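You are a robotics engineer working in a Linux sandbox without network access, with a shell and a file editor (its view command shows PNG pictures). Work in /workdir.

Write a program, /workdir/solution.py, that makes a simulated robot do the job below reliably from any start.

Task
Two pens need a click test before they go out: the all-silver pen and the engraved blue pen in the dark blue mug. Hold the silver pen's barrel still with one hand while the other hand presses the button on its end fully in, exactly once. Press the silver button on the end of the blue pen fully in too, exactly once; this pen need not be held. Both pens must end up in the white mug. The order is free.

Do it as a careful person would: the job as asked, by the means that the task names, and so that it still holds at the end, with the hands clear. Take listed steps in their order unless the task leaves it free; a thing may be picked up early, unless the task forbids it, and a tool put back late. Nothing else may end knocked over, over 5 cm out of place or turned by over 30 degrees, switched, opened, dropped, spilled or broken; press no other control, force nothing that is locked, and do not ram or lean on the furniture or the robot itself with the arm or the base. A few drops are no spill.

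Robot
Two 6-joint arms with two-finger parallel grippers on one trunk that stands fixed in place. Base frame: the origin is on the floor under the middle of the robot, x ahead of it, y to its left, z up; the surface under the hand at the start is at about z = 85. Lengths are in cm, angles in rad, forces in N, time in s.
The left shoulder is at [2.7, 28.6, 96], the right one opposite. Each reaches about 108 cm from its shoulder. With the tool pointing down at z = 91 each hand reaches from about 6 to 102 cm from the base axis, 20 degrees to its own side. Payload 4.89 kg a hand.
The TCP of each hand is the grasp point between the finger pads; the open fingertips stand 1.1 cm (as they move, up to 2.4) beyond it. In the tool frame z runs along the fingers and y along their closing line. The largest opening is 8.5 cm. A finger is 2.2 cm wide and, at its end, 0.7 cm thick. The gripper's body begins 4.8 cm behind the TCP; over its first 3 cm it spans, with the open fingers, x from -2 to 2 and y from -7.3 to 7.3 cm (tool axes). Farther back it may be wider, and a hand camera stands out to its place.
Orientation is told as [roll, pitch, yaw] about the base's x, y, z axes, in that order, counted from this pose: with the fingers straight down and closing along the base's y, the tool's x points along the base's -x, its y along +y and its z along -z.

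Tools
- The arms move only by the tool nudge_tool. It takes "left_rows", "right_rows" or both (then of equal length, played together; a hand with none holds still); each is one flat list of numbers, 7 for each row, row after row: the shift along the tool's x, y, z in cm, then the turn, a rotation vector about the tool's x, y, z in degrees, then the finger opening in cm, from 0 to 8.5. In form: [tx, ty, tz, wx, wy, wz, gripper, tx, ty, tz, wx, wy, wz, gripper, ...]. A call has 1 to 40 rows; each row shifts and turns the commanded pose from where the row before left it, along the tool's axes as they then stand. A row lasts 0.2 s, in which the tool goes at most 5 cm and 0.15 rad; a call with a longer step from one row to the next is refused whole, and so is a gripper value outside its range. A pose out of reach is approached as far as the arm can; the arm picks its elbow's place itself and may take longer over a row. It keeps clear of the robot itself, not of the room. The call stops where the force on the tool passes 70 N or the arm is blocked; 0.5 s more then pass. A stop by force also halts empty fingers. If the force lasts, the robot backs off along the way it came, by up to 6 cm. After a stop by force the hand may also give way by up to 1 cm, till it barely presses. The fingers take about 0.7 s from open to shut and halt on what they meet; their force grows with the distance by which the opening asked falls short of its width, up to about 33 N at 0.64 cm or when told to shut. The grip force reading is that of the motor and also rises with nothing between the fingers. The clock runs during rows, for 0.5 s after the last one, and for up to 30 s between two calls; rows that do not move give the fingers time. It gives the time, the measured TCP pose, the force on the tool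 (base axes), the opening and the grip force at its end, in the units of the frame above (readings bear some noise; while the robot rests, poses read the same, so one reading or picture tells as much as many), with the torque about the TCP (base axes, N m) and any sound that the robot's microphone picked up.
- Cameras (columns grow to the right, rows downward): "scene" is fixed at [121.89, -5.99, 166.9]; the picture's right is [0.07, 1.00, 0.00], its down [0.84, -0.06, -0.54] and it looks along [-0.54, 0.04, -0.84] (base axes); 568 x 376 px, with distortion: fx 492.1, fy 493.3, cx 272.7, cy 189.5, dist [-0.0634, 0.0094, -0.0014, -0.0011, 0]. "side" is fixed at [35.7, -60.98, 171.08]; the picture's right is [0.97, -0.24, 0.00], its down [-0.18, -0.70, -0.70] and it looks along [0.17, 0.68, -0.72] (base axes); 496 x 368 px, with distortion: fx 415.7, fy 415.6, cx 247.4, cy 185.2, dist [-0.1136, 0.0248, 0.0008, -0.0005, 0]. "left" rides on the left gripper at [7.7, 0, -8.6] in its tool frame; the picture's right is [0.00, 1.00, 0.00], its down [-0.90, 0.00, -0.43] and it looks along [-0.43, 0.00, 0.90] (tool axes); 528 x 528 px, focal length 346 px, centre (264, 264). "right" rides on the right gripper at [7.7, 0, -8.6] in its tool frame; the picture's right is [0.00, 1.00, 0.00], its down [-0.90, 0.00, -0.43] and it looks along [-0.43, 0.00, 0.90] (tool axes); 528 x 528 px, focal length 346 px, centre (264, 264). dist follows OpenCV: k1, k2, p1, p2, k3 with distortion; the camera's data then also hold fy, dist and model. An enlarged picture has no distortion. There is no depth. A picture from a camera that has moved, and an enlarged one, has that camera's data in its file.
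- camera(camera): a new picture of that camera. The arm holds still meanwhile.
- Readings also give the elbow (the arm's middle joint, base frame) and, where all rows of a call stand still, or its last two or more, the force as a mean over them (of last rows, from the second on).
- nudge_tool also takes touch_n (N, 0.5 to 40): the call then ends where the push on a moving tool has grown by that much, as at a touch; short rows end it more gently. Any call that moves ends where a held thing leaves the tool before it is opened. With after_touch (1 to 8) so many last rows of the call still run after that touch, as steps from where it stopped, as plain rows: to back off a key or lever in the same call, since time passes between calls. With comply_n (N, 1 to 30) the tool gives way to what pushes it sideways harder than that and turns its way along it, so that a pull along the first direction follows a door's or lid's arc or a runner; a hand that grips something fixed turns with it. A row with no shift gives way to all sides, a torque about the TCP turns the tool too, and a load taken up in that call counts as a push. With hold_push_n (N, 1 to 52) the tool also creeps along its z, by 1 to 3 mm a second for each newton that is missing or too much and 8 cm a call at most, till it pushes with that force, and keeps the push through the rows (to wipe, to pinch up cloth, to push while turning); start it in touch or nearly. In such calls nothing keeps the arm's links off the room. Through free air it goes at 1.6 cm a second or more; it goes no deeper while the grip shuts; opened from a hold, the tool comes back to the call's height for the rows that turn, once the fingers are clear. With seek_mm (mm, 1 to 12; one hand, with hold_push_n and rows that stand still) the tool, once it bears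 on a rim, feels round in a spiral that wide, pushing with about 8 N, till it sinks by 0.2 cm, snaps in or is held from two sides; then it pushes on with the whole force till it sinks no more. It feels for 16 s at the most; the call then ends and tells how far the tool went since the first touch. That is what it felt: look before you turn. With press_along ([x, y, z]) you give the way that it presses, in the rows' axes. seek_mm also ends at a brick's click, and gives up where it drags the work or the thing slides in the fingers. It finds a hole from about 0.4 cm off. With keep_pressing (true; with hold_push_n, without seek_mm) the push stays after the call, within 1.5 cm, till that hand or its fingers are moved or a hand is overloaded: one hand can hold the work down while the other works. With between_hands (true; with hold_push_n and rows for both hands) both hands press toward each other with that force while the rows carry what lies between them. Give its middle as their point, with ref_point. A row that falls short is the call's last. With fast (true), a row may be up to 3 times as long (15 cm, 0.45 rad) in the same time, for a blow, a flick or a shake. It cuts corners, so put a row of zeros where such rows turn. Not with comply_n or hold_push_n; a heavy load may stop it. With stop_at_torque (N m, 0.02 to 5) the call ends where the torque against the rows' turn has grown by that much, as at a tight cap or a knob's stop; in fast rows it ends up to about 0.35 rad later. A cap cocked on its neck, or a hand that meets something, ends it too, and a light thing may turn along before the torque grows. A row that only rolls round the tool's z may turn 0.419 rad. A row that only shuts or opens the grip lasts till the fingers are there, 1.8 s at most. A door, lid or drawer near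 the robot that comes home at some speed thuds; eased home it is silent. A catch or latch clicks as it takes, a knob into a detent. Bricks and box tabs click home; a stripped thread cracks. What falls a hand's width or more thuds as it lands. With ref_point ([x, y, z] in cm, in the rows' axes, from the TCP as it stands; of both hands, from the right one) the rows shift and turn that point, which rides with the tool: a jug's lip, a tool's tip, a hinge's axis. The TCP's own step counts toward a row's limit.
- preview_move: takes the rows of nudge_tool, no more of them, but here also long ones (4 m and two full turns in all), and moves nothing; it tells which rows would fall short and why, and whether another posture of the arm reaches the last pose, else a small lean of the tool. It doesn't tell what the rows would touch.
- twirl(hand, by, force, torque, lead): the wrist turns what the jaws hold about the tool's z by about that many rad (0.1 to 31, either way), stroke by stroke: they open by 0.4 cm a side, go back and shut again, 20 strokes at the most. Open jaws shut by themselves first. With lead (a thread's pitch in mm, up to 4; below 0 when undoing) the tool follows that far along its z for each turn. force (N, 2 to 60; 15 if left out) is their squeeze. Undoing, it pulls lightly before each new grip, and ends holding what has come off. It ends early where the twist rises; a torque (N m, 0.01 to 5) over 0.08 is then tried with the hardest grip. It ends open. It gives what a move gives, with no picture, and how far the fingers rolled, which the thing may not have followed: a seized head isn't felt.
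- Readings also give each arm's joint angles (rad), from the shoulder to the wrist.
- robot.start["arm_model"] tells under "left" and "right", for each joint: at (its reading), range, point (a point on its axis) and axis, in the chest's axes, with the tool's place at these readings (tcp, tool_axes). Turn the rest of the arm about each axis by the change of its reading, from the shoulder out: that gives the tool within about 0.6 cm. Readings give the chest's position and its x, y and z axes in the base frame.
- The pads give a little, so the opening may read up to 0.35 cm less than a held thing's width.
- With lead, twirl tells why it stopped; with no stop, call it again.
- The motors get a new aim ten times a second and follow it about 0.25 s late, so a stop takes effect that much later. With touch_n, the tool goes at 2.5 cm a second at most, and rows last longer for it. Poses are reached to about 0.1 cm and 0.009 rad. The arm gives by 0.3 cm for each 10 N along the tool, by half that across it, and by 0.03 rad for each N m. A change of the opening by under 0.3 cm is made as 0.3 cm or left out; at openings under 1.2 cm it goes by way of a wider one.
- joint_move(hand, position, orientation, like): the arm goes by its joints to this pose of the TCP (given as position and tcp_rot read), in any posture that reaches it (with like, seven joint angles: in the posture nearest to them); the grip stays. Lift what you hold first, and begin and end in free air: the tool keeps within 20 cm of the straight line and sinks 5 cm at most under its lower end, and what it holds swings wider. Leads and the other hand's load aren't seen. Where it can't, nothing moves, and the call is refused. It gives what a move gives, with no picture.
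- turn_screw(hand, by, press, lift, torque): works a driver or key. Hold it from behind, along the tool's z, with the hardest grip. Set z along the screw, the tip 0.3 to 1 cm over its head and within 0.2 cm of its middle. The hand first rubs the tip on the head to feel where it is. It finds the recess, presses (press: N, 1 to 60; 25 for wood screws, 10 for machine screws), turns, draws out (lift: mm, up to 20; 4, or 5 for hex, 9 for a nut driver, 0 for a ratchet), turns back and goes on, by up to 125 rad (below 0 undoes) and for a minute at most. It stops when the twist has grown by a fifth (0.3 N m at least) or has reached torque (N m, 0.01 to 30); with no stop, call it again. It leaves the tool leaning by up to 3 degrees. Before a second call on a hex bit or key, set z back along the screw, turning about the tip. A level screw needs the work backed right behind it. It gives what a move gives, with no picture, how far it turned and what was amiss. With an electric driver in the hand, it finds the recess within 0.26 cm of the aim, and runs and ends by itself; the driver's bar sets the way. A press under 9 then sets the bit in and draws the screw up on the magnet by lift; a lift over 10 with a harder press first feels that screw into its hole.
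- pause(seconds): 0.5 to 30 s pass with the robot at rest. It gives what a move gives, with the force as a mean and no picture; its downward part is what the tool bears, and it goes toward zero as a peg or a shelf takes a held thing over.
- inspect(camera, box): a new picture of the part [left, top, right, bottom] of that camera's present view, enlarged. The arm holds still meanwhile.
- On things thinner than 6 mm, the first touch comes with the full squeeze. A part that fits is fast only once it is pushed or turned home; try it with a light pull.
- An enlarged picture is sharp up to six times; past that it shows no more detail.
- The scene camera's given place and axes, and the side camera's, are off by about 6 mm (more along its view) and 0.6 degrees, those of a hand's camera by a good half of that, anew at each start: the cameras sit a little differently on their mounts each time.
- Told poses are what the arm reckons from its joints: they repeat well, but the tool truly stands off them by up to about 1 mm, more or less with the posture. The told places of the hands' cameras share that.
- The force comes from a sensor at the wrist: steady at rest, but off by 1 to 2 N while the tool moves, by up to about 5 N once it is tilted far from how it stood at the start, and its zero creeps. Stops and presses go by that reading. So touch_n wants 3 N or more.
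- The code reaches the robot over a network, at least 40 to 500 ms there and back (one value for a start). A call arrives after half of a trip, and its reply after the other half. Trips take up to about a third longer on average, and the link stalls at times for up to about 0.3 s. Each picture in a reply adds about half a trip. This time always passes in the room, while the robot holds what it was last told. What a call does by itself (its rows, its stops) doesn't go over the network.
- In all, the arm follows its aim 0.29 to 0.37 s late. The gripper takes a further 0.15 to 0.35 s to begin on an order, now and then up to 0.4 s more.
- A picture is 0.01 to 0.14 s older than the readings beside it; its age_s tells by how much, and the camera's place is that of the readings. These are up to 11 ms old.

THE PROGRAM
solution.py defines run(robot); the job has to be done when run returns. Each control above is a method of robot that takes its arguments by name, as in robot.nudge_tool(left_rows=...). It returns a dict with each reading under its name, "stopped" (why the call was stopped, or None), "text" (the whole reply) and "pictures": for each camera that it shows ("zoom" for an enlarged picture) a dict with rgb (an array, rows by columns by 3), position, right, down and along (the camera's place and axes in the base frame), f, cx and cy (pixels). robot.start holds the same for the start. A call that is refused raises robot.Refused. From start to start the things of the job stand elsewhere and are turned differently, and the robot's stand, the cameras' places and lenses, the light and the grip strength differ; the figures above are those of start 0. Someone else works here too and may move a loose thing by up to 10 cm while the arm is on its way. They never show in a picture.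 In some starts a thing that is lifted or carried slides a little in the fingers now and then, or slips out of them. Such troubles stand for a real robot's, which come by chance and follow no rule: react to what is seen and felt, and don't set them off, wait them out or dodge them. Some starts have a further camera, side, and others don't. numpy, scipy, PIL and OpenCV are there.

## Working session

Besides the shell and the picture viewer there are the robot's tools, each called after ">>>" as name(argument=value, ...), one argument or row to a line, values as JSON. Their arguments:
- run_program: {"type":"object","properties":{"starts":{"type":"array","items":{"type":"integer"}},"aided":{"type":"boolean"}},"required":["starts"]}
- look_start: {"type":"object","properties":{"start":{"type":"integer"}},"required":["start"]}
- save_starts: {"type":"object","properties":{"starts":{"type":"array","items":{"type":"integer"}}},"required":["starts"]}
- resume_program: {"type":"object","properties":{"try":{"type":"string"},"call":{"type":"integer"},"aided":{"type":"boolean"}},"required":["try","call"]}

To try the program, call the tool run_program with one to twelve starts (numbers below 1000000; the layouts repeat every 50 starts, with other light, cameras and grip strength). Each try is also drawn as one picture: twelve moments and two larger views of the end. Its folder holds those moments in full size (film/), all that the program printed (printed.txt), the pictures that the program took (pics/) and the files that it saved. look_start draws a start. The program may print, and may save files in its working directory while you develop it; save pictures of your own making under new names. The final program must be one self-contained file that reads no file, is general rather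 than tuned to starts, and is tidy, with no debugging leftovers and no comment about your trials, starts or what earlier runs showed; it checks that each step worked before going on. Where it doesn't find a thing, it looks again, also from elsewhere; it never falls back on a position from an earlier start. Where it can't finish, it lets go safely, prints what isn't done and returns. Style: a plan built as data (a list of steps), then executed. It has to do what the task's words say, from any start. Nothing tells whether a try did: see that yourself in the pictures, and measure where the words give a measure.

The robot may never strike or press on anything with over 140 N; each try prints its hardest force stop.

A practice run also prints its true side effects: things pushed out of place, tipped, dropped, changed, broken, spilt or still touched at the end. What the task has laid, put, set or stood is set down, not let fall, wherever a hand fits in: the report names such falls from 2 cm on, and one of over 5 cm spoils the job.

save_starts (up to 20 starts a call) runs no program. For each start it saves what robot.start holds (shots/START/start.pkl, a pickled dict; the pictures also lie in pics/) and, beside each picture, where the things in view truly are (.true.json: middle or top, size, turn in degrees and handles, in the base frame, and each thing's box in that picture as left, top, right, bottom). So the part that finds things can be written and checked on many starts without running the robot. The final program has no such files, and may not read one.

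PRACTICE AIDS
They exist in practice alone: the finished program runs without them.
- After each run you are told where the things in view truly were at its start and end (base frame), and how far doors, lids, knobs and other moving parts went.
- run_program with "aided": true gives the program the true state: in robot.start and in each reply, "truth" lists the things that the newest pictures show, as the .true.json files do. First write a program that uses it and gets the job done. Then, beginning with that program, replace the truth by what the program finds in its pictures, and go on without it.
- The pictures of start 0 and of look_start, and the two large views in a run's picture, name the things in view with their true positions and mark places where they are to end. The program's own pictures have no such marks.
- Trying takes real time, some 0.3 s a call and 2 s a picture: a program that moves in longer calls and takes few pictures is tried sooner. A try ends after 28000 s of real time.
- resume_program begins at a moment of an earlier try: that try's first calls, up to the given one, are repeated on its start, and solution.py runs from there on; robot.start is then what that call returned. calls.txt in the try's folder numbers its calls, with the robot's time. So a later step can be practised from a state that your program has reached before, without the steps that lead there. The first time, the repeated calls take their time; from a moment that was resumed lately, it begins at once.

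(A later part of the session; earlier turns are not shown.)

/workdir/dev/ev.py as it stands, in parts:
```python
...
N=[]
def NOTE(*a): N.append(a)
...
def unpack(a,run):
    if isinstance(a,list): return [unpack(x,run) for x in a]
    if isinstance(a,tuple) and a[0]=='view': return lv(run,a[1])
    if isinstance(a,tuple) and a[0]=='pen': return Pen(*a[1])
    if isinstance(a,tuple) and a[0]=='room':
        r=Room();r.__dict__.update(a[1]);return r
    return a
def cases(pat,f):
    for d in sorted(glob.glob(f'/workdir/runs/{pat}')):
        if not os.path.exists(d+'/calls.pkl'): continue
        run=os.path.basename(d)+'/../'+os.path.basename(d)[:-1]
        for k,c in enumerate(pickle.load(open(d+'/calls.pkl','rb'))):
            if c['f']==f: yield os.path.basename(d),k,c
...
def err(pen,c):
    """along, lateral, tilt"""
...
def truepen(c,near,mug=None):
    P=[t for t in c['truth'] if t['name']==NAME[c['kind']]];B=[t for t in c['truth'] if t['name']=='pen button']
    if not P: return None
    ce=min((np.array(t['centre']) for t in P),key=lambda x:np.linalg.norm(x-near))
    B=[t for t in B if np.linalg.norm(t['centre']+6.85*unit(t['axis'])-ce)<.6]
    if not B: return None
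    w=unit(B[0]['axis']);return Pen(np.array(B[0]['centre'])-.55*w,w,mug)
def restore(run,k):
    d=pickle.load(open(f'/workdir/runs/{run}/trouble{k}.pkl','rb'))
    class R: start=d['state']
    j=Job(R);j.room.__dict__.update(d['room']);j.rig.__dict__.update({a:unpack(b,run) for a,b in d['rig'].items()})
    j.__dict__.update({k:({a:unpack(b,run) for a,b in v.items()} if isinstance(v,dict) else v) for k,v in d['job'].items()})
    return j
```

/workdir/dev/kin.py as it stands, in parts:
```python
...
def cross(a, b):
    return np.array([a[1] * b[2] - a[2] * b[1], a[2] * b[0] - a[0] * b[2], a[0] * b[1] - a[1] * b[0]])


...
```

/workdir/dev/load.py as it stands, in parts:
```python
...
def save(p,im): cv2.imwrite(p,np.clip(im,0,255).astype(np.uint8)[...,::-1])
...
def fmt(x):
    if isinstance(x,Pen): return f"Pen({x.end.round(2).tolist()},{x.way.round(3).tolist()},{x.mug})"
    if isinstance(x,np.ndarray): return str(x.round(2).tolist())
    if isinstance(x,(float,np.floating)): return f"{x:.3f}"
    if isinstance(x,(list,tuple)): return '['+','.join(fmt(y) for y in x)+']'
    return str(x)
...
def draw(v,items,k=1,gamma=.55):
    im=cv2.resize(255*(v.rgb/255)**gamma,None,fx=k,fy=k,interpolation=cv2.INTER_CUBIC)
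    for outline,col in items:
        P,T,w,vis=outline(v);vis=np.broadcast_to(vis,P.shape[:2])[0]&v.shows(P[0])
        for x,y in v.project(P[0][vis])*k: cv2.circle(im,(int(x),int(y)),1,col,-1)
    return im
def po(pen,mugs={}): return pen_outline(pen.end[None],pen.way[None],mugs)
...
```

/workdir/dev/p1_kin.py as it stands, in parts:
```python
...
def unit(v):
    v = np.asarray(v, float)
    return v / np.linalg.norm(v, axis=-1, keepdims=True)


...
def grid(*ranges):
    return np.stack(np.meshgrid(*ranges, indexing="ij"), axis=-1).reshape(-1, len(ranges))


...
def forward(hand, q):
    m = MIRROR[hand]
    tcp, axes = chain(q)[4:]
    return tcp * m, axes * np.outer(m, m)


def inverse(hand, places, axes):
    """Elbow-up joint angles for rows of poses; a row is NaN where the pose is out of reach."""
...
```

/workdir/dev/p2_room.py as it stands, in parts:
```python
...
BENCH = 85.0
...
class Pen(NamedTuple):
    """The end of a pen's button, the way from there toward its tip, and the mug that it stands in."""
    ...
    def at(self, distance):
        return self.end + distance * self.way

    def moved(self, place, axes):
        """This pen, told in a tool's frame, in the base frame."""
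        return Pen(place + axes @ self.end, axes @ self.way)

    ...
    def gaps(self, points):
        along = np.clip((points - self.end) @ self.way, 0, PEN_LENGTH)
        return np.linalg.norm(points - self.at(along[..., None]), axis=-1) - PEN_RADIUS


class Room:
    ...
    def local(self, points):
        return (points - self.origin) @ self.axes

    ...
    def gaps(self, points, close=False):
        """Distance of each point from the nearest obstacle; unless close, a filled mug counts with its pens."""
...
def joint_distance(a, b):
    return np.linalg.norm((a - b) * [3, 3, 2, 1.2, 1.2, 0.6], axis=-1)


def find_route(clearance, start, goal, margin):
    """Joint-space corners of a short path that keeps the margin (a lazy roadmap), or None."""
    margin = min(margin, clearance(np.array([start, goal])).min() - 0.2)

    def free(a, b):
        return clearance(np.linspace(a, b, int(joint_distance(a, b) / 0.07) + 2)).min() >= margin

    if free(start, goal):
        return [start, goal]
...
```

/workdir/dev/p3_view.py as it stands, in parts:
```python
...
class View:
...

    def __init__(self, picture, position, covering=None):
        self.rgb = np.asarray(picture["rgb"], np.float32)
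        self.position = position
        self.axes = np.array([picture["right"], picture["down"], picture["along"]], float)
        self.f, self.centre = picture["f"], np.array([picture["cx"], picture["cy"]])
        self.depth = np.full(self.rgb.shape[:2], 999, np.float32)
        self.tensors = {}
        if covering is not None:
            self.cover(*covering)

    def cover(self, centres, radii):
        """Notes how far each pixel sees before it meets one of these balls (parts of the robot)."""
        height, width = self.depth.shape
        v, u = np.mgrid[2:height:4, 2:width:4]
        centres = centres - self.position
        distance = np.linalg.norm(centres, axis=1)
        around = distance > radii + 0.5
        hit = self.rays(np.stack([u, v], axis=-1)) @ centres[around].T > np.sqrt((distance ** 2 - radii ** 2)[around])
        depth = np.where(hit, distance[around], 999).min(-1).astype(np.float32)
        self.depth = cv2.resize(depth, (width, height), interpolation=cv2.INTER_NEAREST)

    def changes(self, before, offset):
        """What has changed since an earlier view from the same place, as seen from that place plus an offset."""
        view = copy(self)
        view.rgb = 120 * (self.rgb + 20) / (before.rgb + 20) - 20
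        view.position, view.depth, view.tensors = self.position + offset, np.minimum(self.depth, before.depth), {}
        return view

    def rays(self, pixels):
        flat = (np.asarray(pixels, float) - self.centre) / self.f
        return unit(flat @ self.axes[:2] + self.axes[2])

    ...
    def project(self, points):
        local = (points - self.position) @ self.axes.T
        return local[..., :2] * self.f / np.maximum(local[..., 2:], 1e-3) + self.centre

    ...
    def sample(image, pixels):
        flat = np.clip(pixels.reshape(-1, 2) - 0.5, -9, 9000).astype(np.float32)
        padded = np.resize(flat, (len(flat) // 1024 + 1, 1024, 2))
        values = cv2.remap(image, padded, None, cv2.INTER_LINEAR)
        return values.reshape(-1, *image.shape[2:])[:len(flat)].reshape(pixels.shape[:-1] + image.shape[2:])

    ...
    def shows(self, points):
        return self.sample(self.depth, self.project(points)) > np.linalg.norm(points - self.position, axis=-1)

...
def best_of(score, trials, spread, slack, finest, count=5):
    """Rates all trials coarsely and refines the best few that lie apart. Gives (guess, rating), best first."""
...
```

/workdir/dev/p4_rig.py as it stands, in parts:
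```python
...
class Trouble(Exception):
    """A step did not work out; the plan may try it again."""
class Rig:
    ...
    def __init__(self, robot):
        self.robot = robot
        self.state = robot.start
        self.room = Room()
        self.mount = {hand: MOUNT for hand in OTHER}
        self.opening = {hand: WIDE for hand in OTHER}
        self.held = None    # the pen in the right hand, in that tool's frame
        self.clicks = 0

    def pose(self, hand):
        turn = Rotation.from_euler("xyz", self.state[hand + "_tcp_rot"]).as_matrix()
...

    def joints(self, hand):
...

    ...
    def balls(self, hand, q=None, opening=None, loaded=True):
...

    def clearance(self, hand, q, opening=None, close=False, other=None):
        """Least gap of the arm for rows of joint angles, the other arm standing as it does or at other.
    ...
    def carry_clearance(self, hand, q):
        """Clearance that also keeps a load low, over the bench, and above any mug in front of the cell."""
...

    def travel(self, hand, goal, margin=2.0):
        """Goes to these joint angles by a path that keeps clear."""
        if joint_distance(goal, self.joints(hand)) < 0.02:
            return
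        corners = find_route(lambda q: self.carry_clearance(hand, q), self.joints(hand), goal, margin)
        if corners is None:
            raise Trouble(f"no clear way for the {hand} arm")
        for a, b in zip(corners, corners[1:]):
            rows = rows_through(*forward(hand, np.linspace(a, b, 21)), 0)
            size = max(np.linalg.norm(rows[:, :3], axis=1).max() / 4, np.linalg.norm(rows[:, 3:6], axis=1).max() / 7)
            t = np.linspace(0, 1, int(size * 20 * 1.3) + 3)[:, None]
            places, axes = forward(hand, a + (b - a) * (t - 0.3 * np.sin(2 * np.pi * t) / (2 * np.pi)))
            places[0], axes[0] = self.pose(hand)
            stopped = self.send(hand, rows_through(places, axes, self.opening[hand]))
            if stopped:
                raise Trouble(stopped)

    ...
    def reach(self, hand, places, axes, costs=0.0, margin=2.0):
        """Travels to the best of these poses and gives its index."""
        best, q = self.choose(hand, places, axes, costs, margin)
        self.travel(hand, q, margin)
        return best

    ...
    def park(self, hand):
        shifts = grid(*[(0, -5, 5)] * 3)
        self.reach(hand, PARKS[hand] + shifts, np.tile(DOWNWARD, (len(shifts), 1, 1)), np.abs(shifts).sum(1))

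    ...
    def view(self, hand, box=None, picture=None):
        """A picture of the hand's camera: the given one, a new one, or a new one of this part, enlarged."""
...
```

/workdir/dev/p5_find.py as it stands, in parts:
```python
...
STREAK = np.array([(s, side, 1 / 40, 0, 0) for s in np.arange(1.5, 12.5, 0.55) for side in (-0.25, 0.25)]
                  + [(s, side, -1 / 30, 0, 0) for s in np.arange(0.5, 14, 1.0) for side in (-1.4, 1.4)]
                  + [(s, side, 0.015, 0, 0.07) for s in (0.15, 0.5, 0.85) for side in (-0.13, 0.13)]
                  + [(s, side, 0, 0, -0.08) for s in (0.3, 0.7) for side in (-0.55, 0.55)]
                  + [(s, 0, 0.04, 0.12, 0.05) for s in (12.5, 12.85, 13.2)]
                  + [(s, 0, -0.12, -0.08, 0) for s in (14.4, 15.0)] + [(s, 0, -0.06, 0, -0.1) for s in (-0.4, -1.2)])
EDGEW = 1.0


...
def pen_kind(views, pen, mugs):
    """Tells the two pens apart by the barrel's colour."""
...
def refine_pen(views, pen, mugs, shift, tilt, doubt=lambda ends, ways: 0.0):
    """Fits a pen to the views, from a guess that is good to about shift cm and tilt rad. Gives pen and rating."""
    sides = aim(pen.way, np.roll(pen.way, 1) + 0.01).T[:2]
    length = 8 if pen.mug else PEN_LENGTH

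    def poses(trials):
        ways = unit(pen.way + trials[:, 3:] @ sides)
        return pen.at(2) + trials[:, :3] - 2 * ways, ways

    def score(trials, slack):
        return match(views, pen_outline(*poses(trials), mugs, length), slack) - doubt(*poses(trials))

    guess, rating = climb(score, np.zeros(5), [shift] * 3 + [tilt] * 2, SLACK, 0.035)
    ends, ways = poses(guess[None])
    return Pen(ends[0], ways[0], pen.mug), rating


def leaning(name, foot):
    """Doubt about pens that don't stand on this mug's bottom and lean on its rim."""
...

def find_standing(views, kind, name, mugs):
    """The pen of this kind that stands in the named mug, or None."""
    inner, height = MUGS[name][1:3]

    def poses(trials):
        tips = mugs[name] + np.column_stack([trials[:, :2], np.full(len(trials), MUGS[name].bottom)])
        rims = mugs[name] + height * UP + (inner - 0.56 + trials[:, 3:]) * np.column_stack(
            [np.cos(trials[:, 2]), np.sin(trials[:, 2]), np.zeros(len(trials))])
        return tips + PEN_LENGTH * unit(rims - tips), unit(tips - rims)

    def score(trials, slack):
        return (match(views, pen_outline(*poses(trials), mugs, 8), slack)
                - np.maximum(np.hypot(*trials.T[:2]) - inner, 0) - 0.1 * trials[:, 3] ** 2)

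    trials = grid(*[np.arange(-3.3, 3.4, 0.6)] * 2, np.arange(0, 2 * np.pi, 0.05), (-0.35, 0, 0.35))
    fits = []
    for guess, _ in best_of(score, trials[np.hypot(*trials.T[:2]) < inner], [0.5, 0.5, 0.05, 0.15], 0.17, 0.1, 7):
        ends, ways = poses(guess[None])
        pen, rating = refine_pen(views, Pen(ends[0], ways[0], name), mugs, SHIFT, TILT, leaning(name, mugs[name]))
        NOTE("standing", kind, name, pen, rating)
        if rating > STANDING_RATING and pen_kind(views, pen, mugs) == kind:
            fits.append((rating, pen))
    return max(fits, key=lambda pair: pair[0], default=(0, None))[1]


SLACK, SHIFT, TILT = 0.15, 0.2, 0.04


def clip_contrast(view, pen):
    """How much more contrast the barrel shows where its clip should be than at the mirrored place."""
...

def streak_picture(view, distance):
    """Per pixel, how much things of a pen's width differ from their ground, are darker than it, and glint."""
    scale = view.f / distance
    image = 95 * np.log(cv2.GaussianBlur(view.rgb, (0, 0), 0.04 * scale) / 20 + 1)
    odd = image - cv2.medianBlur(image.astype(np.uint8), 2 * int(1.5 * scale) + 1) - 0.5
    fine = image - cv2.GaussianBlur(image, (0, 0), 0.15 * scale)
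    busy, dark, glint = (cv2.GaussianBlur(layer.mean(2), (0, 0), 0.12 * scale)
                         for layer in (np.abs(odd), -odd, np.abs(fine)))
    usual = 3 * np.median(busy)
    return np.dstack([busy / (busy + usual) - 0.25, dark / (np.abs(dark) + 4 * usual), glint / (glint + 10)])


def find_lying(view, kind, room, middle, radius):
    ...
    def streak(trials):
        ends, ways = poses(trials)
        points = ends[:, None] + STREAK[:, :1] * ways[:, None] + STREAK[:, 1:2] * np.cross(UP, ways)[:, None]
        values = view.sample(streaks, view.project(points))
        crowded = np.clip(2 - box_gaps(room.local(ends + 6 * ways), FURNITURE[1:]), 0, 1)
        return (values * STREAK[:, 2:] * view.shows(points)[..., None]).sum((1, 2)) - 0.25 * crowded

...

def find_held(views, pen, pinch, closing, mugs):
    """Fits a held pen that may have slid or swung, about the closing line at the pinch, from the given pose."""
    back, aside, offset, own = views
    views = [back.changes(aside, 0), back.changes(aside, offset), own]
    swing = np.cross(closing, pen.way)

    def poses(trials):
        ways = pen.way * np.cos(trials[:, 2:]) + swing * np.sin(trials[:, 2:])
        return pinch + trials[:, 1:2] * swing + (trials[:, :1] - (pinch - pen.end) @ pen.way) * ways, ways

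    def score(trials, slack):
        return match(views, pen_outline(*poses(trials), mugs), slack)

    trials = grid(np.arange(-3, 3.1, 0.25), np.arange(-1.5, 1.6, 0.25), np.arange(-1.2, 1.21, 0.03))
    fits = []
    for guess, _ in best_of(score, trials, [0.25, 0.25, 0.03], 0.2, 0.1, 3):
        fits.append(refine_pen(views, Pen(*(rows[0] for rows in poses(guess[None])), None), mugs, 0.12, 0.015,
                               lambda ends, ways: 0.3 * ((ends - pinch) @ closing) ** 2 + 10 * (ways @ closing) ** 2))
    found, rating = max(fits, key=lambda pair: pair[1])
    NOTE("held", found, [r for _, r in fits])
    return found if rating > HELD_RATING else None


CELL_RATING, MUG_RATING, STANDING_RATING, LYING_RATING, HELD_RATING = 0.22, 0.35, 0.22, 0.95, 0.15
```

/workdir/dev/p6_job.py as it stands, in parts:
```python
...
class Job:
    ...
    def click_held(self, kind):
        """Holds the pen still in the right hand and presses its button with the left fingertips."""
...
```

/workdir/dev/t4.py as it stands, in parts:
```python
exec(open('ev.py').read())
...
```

View /workdir/v/f.png

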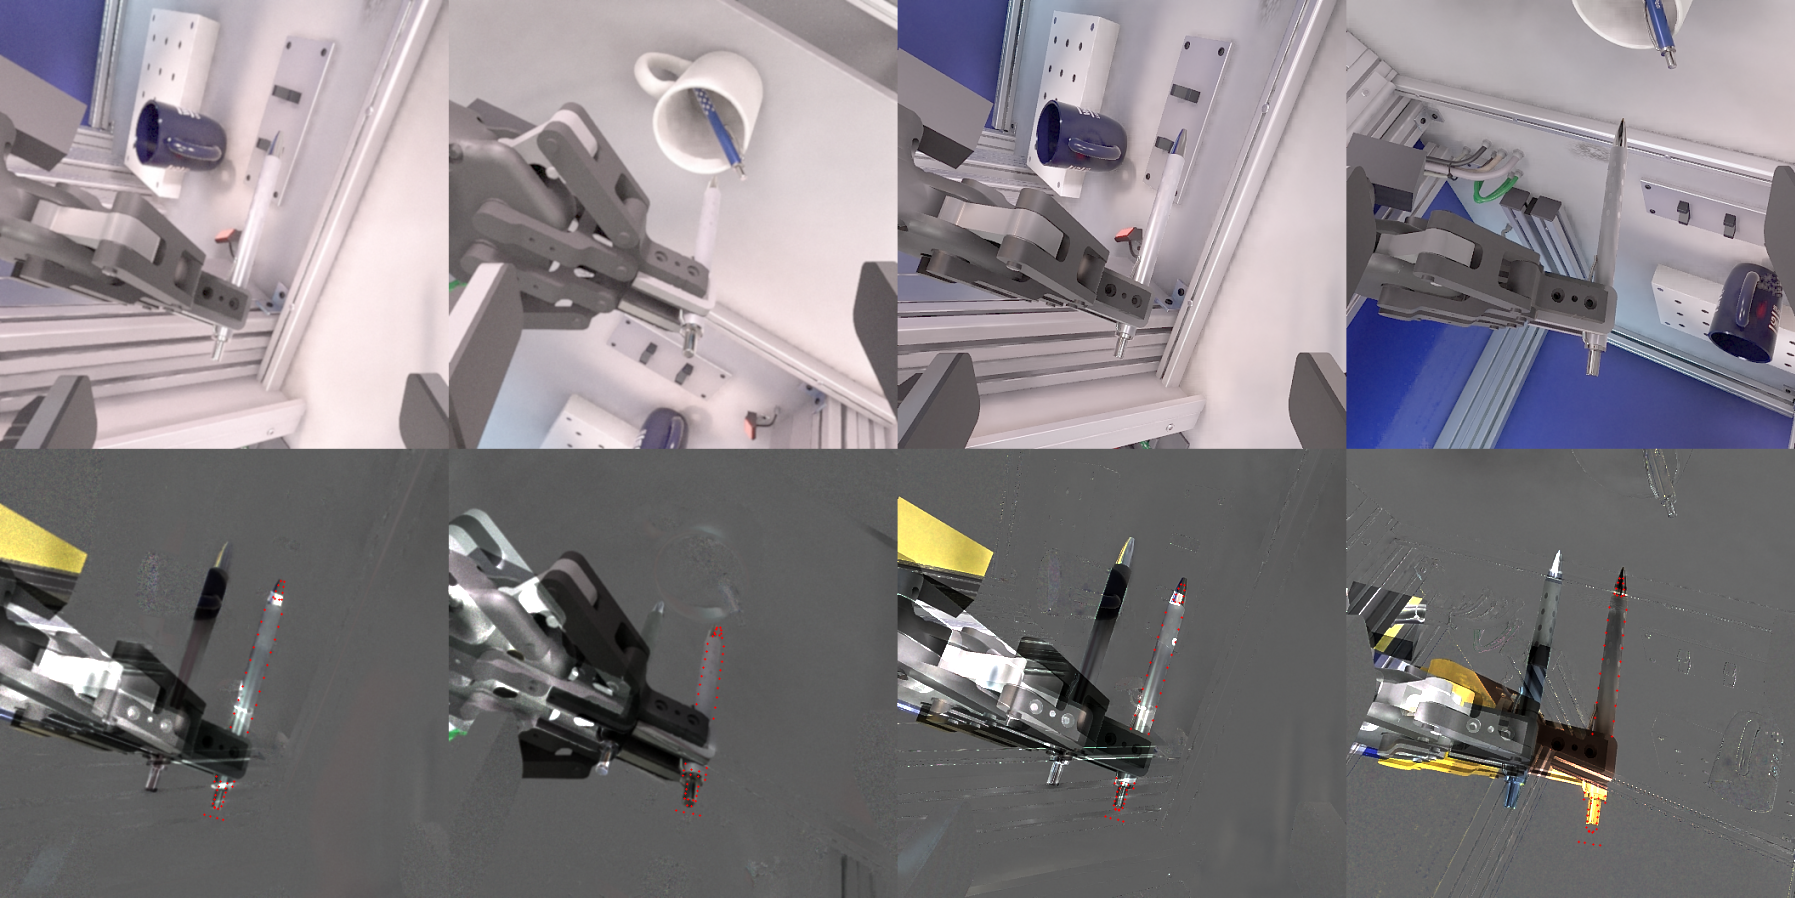

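```bash
cd /workdir/dev; python - <<'E'
s=open('p5_find.py').read()
s=s.replace('EDGEW = 1.0\n','''# A pen's silhouette as (distance from the button's end, offset sideways, weight).
SILHOUETTE = np.array([(s, side, 0.025) for s in np.arange(1.3, 12, 0.55) for side in (-0.27, 0.27)]
                      + [(s, side, -0.04) for s in np.arange(1.3, 12, 1.1) for side in (-0.85, 0.85)]
                      + [(s, 0, 0.08) for s in (0.2, 0.5, 0.8, 12.5, 12.9, 13.3)]
                      + [(s, side, -0.06) for s in (0.5, 13) for side in (-0.55, 0.55)]
                      + [(s, 0, -0.15) for s in (-0.35, 14.05)])
EDGEW = 1.0
''')
s=s.replace('''def streak_picture(''','''def overlay(view, layers, table, ends, ways):
    """Weighted sum, per pen, of picture layers at the table's spots (along, sideways, a weight for each layer)."""
    sides = unit(np.cross(ways, view.position - ends))
    points = ends[:, None] + table[:, :1] * ways[:, None] + table[:, 1:2] * sides[:, None]
    values = view.sample(layers, view.project(points)).reshape(len(ends), len(table), -1)
    return (values * table[:, 2:] * view.shows(points)[..., None]).sum((1, 2))


def streak_picture(''')
a=s.index('        points = ends[:, None] + STREAK');b=s.index('        crowded =')
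s=s[:a]+s[b:]
s=s.replace("return (values * STREAK[:, 2:] * view.shows(points)[..., None]).sum((1, 2)) - 0.25 * crowded","return overlay(view, streaks, STREAK, ends, ways) - 0.25 * crowded")
a=s.index('def find_held');b=s.index('CELL_RATING,')
s=s[:a]+'''def find_held(views, pen, pinch, closing, mugs):
    """Fits a held pen that may have slid or swung, about the closing line at the pinch, from the given pose."""
    back, aside, offset, own = views
    pair = [back.changes(aside, 0), back.changes(aside, offset)]
    change = cv2.GaussianBlur(np.log(pair[0].rgb / 120 + 1 / 6), (0, 0), 1.2)
    change = cv2.medianBlur(np.abs(change - np.median(change, axis=(0, 1))).mean(2), 5)
    change = change / (change + 0.015 + 2 * np.median(change))
    swing = np.cross(closing, pen.way)

    def poses(trials):
        ways = pen.way * np.cos(trials[:, 2:]) + swing * np.sin(trials[:, 2:])
        return pinch + trials[:, 1:2] * swing + (trials[:, :1] - (pinch - pen.end) @ pen.way) * ways, ways

    def silhouette(ends, ways):
        return sum(overlay(view, change, SILHOUETTE, ends, ways) for view in pair) / 2

    def doubt(ends, ways):
        return 0.3 * ((ends - pinch) @ closing) ** 2 + 10 * (ways @ closing) ** 2 - SILW * silhouette(ends, ways)

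    trials = grid(np.arange(-4, 4.1, 0.25), np.arange(-1.5, 1.6, 0.25), np.arange(-1.5, 1.51, 0.03))
    fits = [refine_pen([*pair, own], Pen(*(rows[0] for rows in poses(guess[None])), None), {}, 0.12, 0.015, doubt)
            for guess, _ in best_of(lambda trials, _: silhouette(*poses(trials)), trials, [0.2, 0.2, 0.03], 0, 0, 3)]
    found, rating = max(fits, key=lambda pair: pair[1])
    NOTE("held", found, [r for _, r in fits])
    return found if rating > HELD_RATING else None


SILW = 1.0
'''+s[b:]
open('p5_find.py','w').write(s)
E
python t4.py find_held '013*'; python t4.py find_held '013*' SILW=0.5 | tail -1;  python t4.py find_held '013*' SILW=2 | tail -1
```

```text
013_start1 2  [1.75, 0.05, 0.15] [0.916,0.900,0.763] 2.4s
013_start1 6  [0.1, 0.1, 1.33] [0.892,0.892,0.574] 2.4s
013_start1 7  [-0.01, 0.06, 0.51] [0.778,0.932,0.737] 2.3s
013_start11 2  [0.46, 0.24, 1.07] [0.990,0.930,0.951] 2.4s
013_start11 6  [-0.2, 0.17, 0.81] [0.879,0.879,0.700] 2.4s
013_start11 7  [-0.19, 0.11, 0.54] [0.656,0.645,0.433] 2.5s
013_start12 2  [0.58, 0.13, 0.19] [1.192,1.193,1.102] 2.4s
013_start12 6  [0.11, 0.11, 1.25] [0.956,0.745,0.679] 2.5s
013_start12 7  [0.31, 0.07, 1.1] [0.983,0.983,0.733] 2.4s
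013_start12 8  [0.2, 0.16, 1.62] [1.075,0.781,0.754] 2.2s
013_start9 2  [1.99, 0.21, 2.4] [0.925,0.901,0.741] 2.4s
mean [0.47, 0.13, 1.0] rms [0.84, 0.14, 1.18] max [1.99, 0.24, 2.4]
mean [0.1, 0.13, 0.94] rms [0.22, 0.14, 1.09] max [0.58, 0.28, 1.97]
mean [0.53, 0.15, 1.68] rms [1.02, 0.16, 1.81] max [1.99, 0.25, 2.48]
```

```bash
cd /workdir/dev; cat > t3.py <<'E'
exec(open('ev.py').read())
ims=[]
for run,k,c in list(cases('013*','find_held')):
    if c['kind']!='blue': continue
    views,pen,pinch,closing,mugs=unpack(c['a'],run)
    p=find_held(views,pen,pinch,closing,mugs)
    tp=truepen(c,pen.at(7));d=views[0].changes(views[1],0)
    im=draw(d,[(po(tp),(255,0,0)),(po(p),(0,255,0))],1,1);im[d.depth<900]*=np.array([1,.7,.7])
    ims.append(np.vstack([im,draw(views[3],[(po(tp),(255,0,0)),(po(p),(0,255,0))],1)]))
save('/workdir/v/f.png',cv2.resize(np.hstack(ims),None,fx=.85,fy=.85,interpolation=cv2.INTER_AREA))
E
python t3.py
```

```text
(no output)
```

View /workdir/v/f.png

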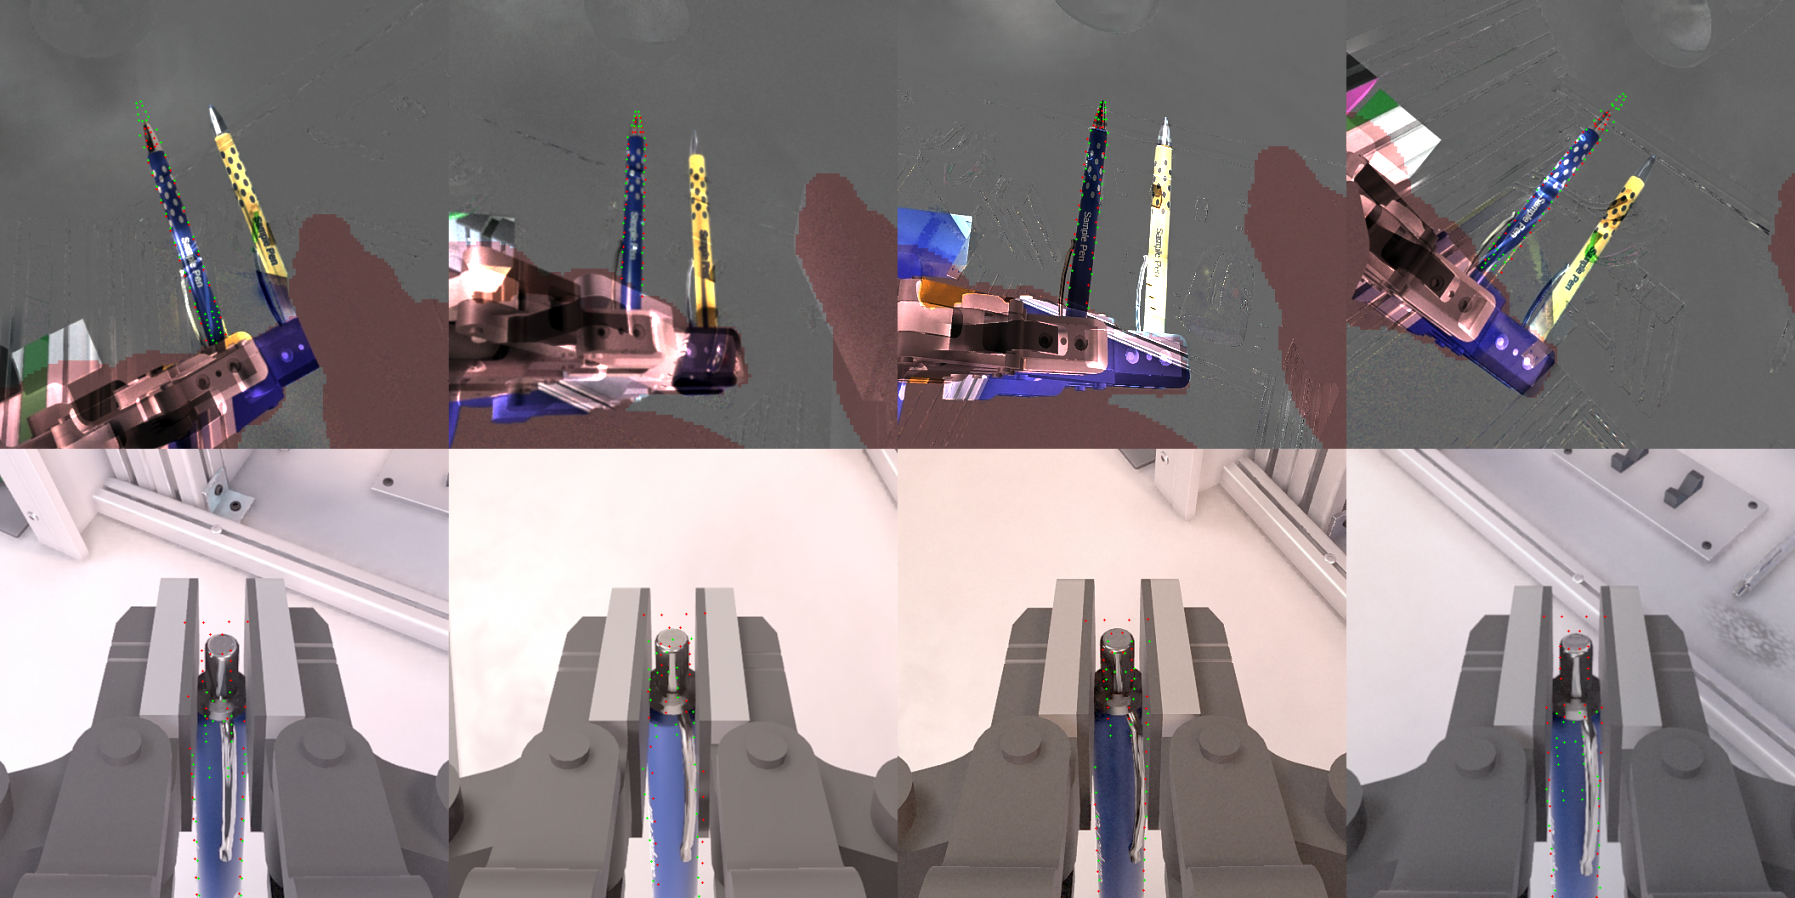

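```bash
cd /workdir/dev; python - <<'E'
s=open('p5_find.py').read()
s=s.replace('''    return (values * table[:, 2:] * view.shows(points)[..., None]).sum((1, 2))
''','''    shown, weights = view.shows(points), np.maximum(table[:, 2], 0)
    share = shown @ weights / weights.sum()
    return (values * table[:, 2:] * shown[..., None]).sum((1, 2)) / (1 - lenience * (1 - share))
''').replace("def overlay(view, layers, table, ends, ways):","def overlay(view, layers, table, ends, ways, lenience=0.0):").replace("overlay(view, change, SILHOUETTE, ends, ways)","overlay(view, change, SILHOUETTE, ends, ways, LEN)").replace("SILW = 1.0","SILW, LEN = 0.6, 0.85")
open('p5_find.py','w').write(s)
E
python t4.py find_held '013*'; python t4.py find_held '013*' SILW=0.3 | tail -1;  python t4.py find_held '013*' SILW=1 | tail -1; python t4.py find_held '013*' LEN=.7 | tail -1
```

```text
013_start1 2  [0.07, 0.14, 0.66] [0.743,0.630,0.630] 2.1s
013_start1 6  [0.1, 0.1, 1.34] [0.720,0.411,0.445] 2.2s
013_start1 7  [-0.01, 0.06, 0.53] [0.743,0.527,0.556] 2.2s
013_start11 2  [0.07, 0.08, 0.48] [0.842,0.842,0.788] 2.2s
013_start11 6  [-0.19, 0.16, 0.81] [0.685,0.684,0.506] 2.1s
013_start11 7  [-0.09, 0.14, 0.29] [0.557,0.357,0.348] 2.2s
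013_start12 2  [-0.06, 0.07, 2.77] [0.938,0.946,0.946] 2.3s
013_start12 6  [0.1, 0.11, 1.36] [0.761,0.761,0.544] 2.3s
013_start12 7  [0.3, 0.07, 1.07] [0.766,0.769,0.598] 2.2s
013_start12 8  [0.2, 0.12, 1.65] [0.843,0.843,0.622] 2.2s
013_start9 2  [0.47, 0.26, 2.79] [0.744,0.744,0.713] 2.4s
mean [0.09, 0.12, 1.25] rms [0.2, 0.13, 1.5] max [0.47, 0.26, 2.79]
mean [0.03, 0.12, 1.01] rms [0.15, 0.13, 1.15] max [0.3, 0.26, 2.02]
mean [0.1, 0.12, 1.02] rms [0.23, 0.13, 1.1] max [0.46, 0.2, 1.66]
mean [0.11, 0.12, 1.24] rms [0.2, 0.14, 1.5] max [0.47, 0.26, 2.89]
```

```bash
cd /workdir/dev; cat > t5.py <<'E'
exec(open('ev.py').read())
j=restore('013_start9',1);rig=j.rig
q0=rig.joints('right');print(q0,rig.clearance('right',q0[None]),rig.carry_clearance('right',q0[None]),j.room.mugs,j.room.origin)
def spy(c,s,g,m):
    print('route',s,g,m,c(np.array([s,g])));print(fmt(forward('right',g)[0]));print(c(np.linspace(s,g,20)).round(1));print(rig.clearance('right',np.linspace(s,g,20)).round(1));raise SystemExit
find_route=spy
rig.park=lambda h:None
j.click_held('silver')
E
python t5.py
```

```text
[0.07  0.806 0.939 1.747 1.573 0.073] [2.74773033] [2.74773033] {'white': array([ 51.53011026, -35.63290974,  85.        ]), 'blue': array([99.87839028, -4.9831164 , 85.        ])} [89.7326253  3.3379912 85.       ]
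route [0.07  0.806 0.939 1.747 1.573 0.073] [0.34913558 0.46935988 1.19403784 1.60069564 1.22921846 1.38417765] 2.5 [2.74773033 6.63682889]
[[61.42, 1.06, 106.9]]
[ 2.7  2.1  1.4  0.8  0.1 -0.5 -1.1 -1.7 -2.3 -2.6 -2.4 -1.7 -0.8  0.3
  1.3  2.4  3.5  4.6  5.7  6.6]
[ 2.7  2.1  1.4  0.8  0.1 -0.5 -1.1 -1.7 -2.3 -2.6 -2.4 -1.7 -0.8  0.3
  1.3  2.4  3.5  4.6  5.7  6.6]
```

```bash
cd /workdir/dev; sed -i 's/^SILW, LEN = 0.6/SILW, LEN = 0.5/; s/0.22, 0.95, 0.15/0.22, 0.95, 0.33/' p5_find.py; cat > t5.py <<'E'
exec(open('ev.py').read())
j=restore('013_start9',1);rig=j.rig
fr=find_route
def spy(c,s,g,m):
    Q=np.linspace(s,g,20);C,R=rig.balls('right',Q);G=rig.room.gaps(C)-R
    print(G.argmin(1),fmt(C[9,G[9].argmin()]),fmt(rig.room.local(C[9,G[9].argmin()])))
    for mm in(2.5,2,1.5,1):
        t=time.time();r=fr(c,s,g,mm);print(mm,r and len(r),time.time()-t)
    raise SystemExit
find_route=spy
rig.park=lambda h:None
j.click_held('silver')
E
python t5.py
```

```text
[21 21 21 21 21 21 21 21 21 21 21 21 21 21 21 21 21 21 21 27] [76.37, -14.27, 126.61] [-13.04, -17.85, 41.61]
2.5 None 2.8200550079345703
2 4 2.7679688930511475
1.5 4 0.5541558265686035
1 4 0.7792608737945557
```

```bash
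cd /workdir/dev; cp -r /workdir/dev /workdir/dev_bak1 2>/dev/null; python - <<'E'
s=open('p2_room.py').read()
a=s.index('def find_route')
s=s[:a]+'''def find_route(clearance, start, goal, margin, hints):
    """Joint-space corners of a short path that keeps the margin (a lazy roadmap with these hints), or None."""
    ends = np.array([start, goal])
    at_ends = clearance(ends) - 0.3

    def spare(q):
        return clearance(q) - np.minimum(margin, (at_ends + 4 * joint_distance(q[:, None], ends)).min(1))

    def free(a, b):
        return spare(np.linspace(a, b, int(joint_distance(a, b) / 0.07) + 2)).min() >= 0

    if free(start, goal):
        return [start, goal]
    rng = np.random.default_rng(0)
    for spread in (0.15, 0.3, 0.5):
        mix = np.clip(rng.uniform(-0.2, 1.2, (500, 1)), 0, 1)
        nodes = np.clip(start + mix * (goal - start) + rng.normal(0, spread, (500, 6)), JOINT_LOW, JOINT_HIGH)
        nodes = np.vstack([hints, nodes])
        nodes = np.vstack([ends, nodes[spare(nodes) > 0.2][:120]])
        cost = joint_distance(nodes[:, None], nodes) + 0.15
        checked = set()
        for _ in range(250):
            before = dijkstra(cost, indices=0, return_predecessors=True)[1]
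            if before[1] < 0:
                break
            path = [1]
            while path[-1] != 0:
                path.append(before[path[-1]])
            for a, b in zip(path, path[1:]):
                if (a, b) not in checked and not free(nodes[a], nodes[b]):
                    cost[a, b] = cost[b, a] = 0
                    break
                checked.add((a, b))
            else:
                return list(nodes[path[::-1]])
    return None
'''
open('p2_room.py','w').write(s)

s=open('p3_view.py').read()
a=s.index('    def cover(');b=s.index('    def changes')
s=s[:a]+'''    def depth_to(self, centres, radii):
        """How far each pixel sees before it meets one of these balls."""
        height, width = self.rgb.shape[:2]
        v, u = np.mgrid[2:height:4, 2:width:4]
        centres = centres - self.position
        distance = np.linalg.norm(centres, axis=1)
        around = distance > radii + 0.5
        hit = self.rays(np.stack([u, v], axis=-1)) @ centres[around].T > np.sqrt((distance ** 2 - radii ** 2)[around])
        depth = np.where(hit, distance[around], 999).min(-1, initial=999).astype(np.float32)
        return cv2.resize(depth, (width, height), interpolation=cv2.INTER_NEAREST)

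    def without(self, pen):
        """This view with a pen blanked out."""
        view = copy(self)
        blank = self.depth_to(pen.at(np.linspace(0.2, 12.5, 50)[:, None]), np.full(50, 0.62)) < 999
        view.depth, view.tensors = np.where(blank, 0, self.depth), {}
        return view

'''+s[b:]
s=s.replace('''        self.depth = np.full(self.rgb.shape[:2], 999, np.float32)
        self.tensors = {}
        if covering is not None:
            self.cover(*covering)
''','''        self.depth = self.depth_to(*robot_balls)
        self.tensors = {}
''').replace("def __init__(self, picture, position, covering=None):","def __init__(self, picture, position, robot_balls=(np.zeros((0, 3)), np.zeros(0))):")
open('p3_view.py','w').write(s)

s=open('p4_rig.py').read()
a=s.index('    def travel(');b=s.index('        for a, b in zip(corners')
s=s[:a]+'''    def route(self, hand, goal, margin):
        """Corners of a clear path that, if it can, also stays above mugs that someone may have moved."""
        ends = np.array([self.joints(hand), goal])
        places, axes = forward(hand, ends)
        shifts = grid((0, -6, -12, -20, -30), (0,), (0, 5, 10))[1:]
        hints = inverse(hand, (places[:, None] + shifts).reshape(-1, 3), np.repeat(axes, len(shifts), axis=0))

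        def lowest(q):
            centres, radii = self.balls(hand, q)
            return (centres[..., 2] - radii).min(1)

        for gap, floor in ((margin, min(BENCH + 13, lowest(ends).min() - 1)), (margin / 2, 0)):
            corners = find_route(lambda q: np.minimum(self.carry_clearance(hand, q), lowest(q) - floor + gap),
                                 *ends, gap, hints[np.isfinite(hints[:, 0])])
            if corners is not None:
                return corners
        raise Trouble(f"no clear way for the {hand} arm")

    def travel(self, hand, goal):
        """Goes to these joint angles by a path that keeps clear."""
        if joint_distance(goal, self.joints(hand)) < 0.02:
            return
        corners = self.route(hand, goal, 2.0)
'''+s[b:]
s=s.replace("self.travel(hand, q, margin)","self.travel(hand, q)")
s=s.replace('''        self.clicks = 0
''','''        self.lost = None    # where a pen was when it slipped out
        self.clicks = 0
''').replace('''                self.held = None
                raise''','''                self.lost, self.held = self.held.moved(*self.pose("right")), None
                raise''')
s=s.replace("shifts = grid(*[(0, -5, 5)] * 3)","shifts = grid(*[(0, -5, 5, 10)] * 3)")
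open('p4_rig.py','w').write(s)

s=open('p5_find.py').read()
s=s.replace('''def find_standing(views, kind, name, mugs):
    """The pen of this kind that stands in the named mug, or None."""
''','''def fit_standing(views, name, mugs):
    """The pen that shows best in the named mug, and its rating."""
''')
a=s.index('        pen, rating = refine_pen(views, Pen(ends[0], ways[0], name), mugs, SHIFT');b=s.index('SLACK, SHIFT')
s=s[:a]+'''        fits.append(refine_pen(views, Pen(ends[0], ways[0], name), mugs, 0.2, 0.04, leaning(name, mugs[name])))
    return max(fits, key=lambda pair: pair[1])


def find_standing(views, kinds, name, mugs):
    """The pens of these kinds that stand in the named mug, by kind."""
    pens = {}
    for _ in range(2):
        pen, rating = fit_standing(views, name, mugs)
        NOTE("standing", name, pen, rating)
        if rating < STANDING_RATING:
            break
        pens.setdefault(pen_kind(views, pen, mugs), pen)
        if set(kinds) <= set(pens):
            break
        views = [view.without(pen) for view in views]
    return {kind: pens[kind] for kind in kinds if kind in pens}


'''+s[b:]
s=s.replace("SLACK, SHIFT, TILT = 0.15, 0.2, 0.04\n\n\n","").replace("[tilt] * 2, SLACK, 0.035","[tilt] * 2, 0.15, 0.035")
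open('p5_find.py','w').write(s)
E
cat > t5.py <<'E'
exec(open('ev.py').read())
from multiprocessing import Pool
STANDING_RATING=0
def one(a):
    run,k,c=a
    views,kind,name,mugs=unpack(c['a'],run)
    N.clear();pens=find_standing(views,['blue','silver','x'],name,mugs)
    o=''
    for kk,p in pens.items():
        if c['truth']: o+=f" {kk} {fmt(err(p,dict(c,kind=kk)))}"
    return f"{run} {k} {kind} {name} {fmt([n[-1] for n in N])} {o}"
with Pool(2) as p:
    for l in p.map(one,list(cases('01[23]*','find_standing'))): print(l)
E
python t5.py
```

```text
012_start1 0 blue blue [0.370,2.733,0.209,1.179]  blue [0.08, 0.25, 1.17] silver [-2.98, 20.87, nan]
012_start1 1 blue blue [0.423,2.753,0.202]  blue [0.03, 0.19, 1.56]
012_start1 3 blue white [0.451,2.882,0.197,1.088]  blue [-0.11, 0.08, 0.78] silver [-9.66, 41.9, nan]
012_start10 0 blue blue [0.468,2.904,0.199,1.019]  blue [0.05, 0.11, 1.17] silver [-4.23, 20.17, nan]
012_start10 1 blue blue [0.455,2.852,0.159,1.260]  blue [0.1, 0.06, 1.23] silver [-2.63, 21.23, nan]
012_start10 3 blue white [0.414,2.478,0.221,0.848]  blue [-0.04, 0.13, 1.35] silver [-16.82, 11.86, 104.17]
012_start11 0 blue blue [0.420,2.400,0.188]  blue [0.01, 0.09, 0.99]
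012_start11 1 blue blue [0.471,2.367,0.212]  blue [0.01, 0.11, 1.17]
012_start11 3 blue white [0.429,2.361,0.212]  blue [-0.13, 0.15, 1.18]
012_start12 0 blue blue [0.398,2.493,0.195,1.060]  blue [0.08, 0.2, 1.13] silver [-3.93, 20.4, nan]
012_start12 1 blue blue [0.435,2.479,0.142,1.072]  blue [0.13, 0.35, 1.63] silver [-3.76, 20.65, nan]
012_start3 0 blue blue [0.462,2.990,0.210,1.114]  blue [-0.12, 0.25, 0.46] silver [-4.69, 20.0, nan]
012_start3 1 blue blue [0.471,2.958,0.222]  blue [-0.17, 0.28, 1.18]
012_start3 3 blue white [0.370,2.334,0.203]  blue [0.03, 0.2, 0.87]
012_start3 8 blue white [0.396,0.907,0.419,2.522]  blue [0.25, 0.38, 2.06] silver [-0.06, 0.08, 1.14]
012_start3 9 silver white [0.399,0.901,0.416,2.454]  blue [0.27, 0.45, 1.69] silver [0.18, 0.29, 2.43]
012_start9 0 blue blue [0.396,2.926,0.209]  blue [-0.06, 0.12, 0.68]
012_start9 1 blue blue [0.411,2.889,0.211]  blue [-0.08, 0.13, 1.35]
012_start9 3 blue white [0.306,2.481,0.219,0.971]  blue [0.28, 0.1, 3.65] silver [-17.41, 33.96, nan]
013_start1 0 blue blue [0.403,2.724,0.218,1.175]  blue [0.05, 0.22, 0.95] silver [-3.01, 20.83, nan]
013_start1 1 blue blue [0.469,2.756,0.183]  blue [0.11, 0.23, 0.89]
013_start1 3 blue white [0.536,2.898,0.242]  blue [0.03, 0.1, 1.43]
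013_start1 8 blue white [0.483,2.945,0.380,1.109]  blue [0.03, 0.04, 1.39] silver [0.14, 0.46, 3.0]
013_start1 9 silver white [0.403,2.858,0.376,1.157]  blue [0.08, 0.05, 1.05] silver [0.12, 0.44, 5.65]
013_start11 0 blue blue [0.435,2.405,0.216]  blue [0.04, 0.09, 1.18]
013_start11 1 blue blue [0.443,2.366,0.210]  blue [-0.0, 0.1, 1.48]
013_start11 3 blue white [0.359,1.857,0.281,1.148]  blue [-0.34, 0.56, 8.94] silver [-5.79, 41.6, nan]
013_start12 0 blue blue [0.423,2.526,0.181]  blue [0.07, 0.17, 0.83]
013_start12 1 blue blue [0.461,2.453,0.139]  blue [0.06, 0.21, 1.75]
013_start12 3 blue white [0.445,2.644,0.257,0.900]  blue [0.19, 0.24, 0.64] silver [-9.96, 41.56, nan]
013_start12 9 blue white [0.358,0.986,0.372,2.621] 
013_start9 0 blue blue [0.391,2.900,0.186]  blue [0.03, 0.07, 1.37]
013_start9 1 blue blue [0.455,2.862,0.194]  blue [-0.06, 0.03, 0.62]
013_start9 3 blue white [0.451,2.537,0.222]  blue [0.05, 0.17, 1.08]
```

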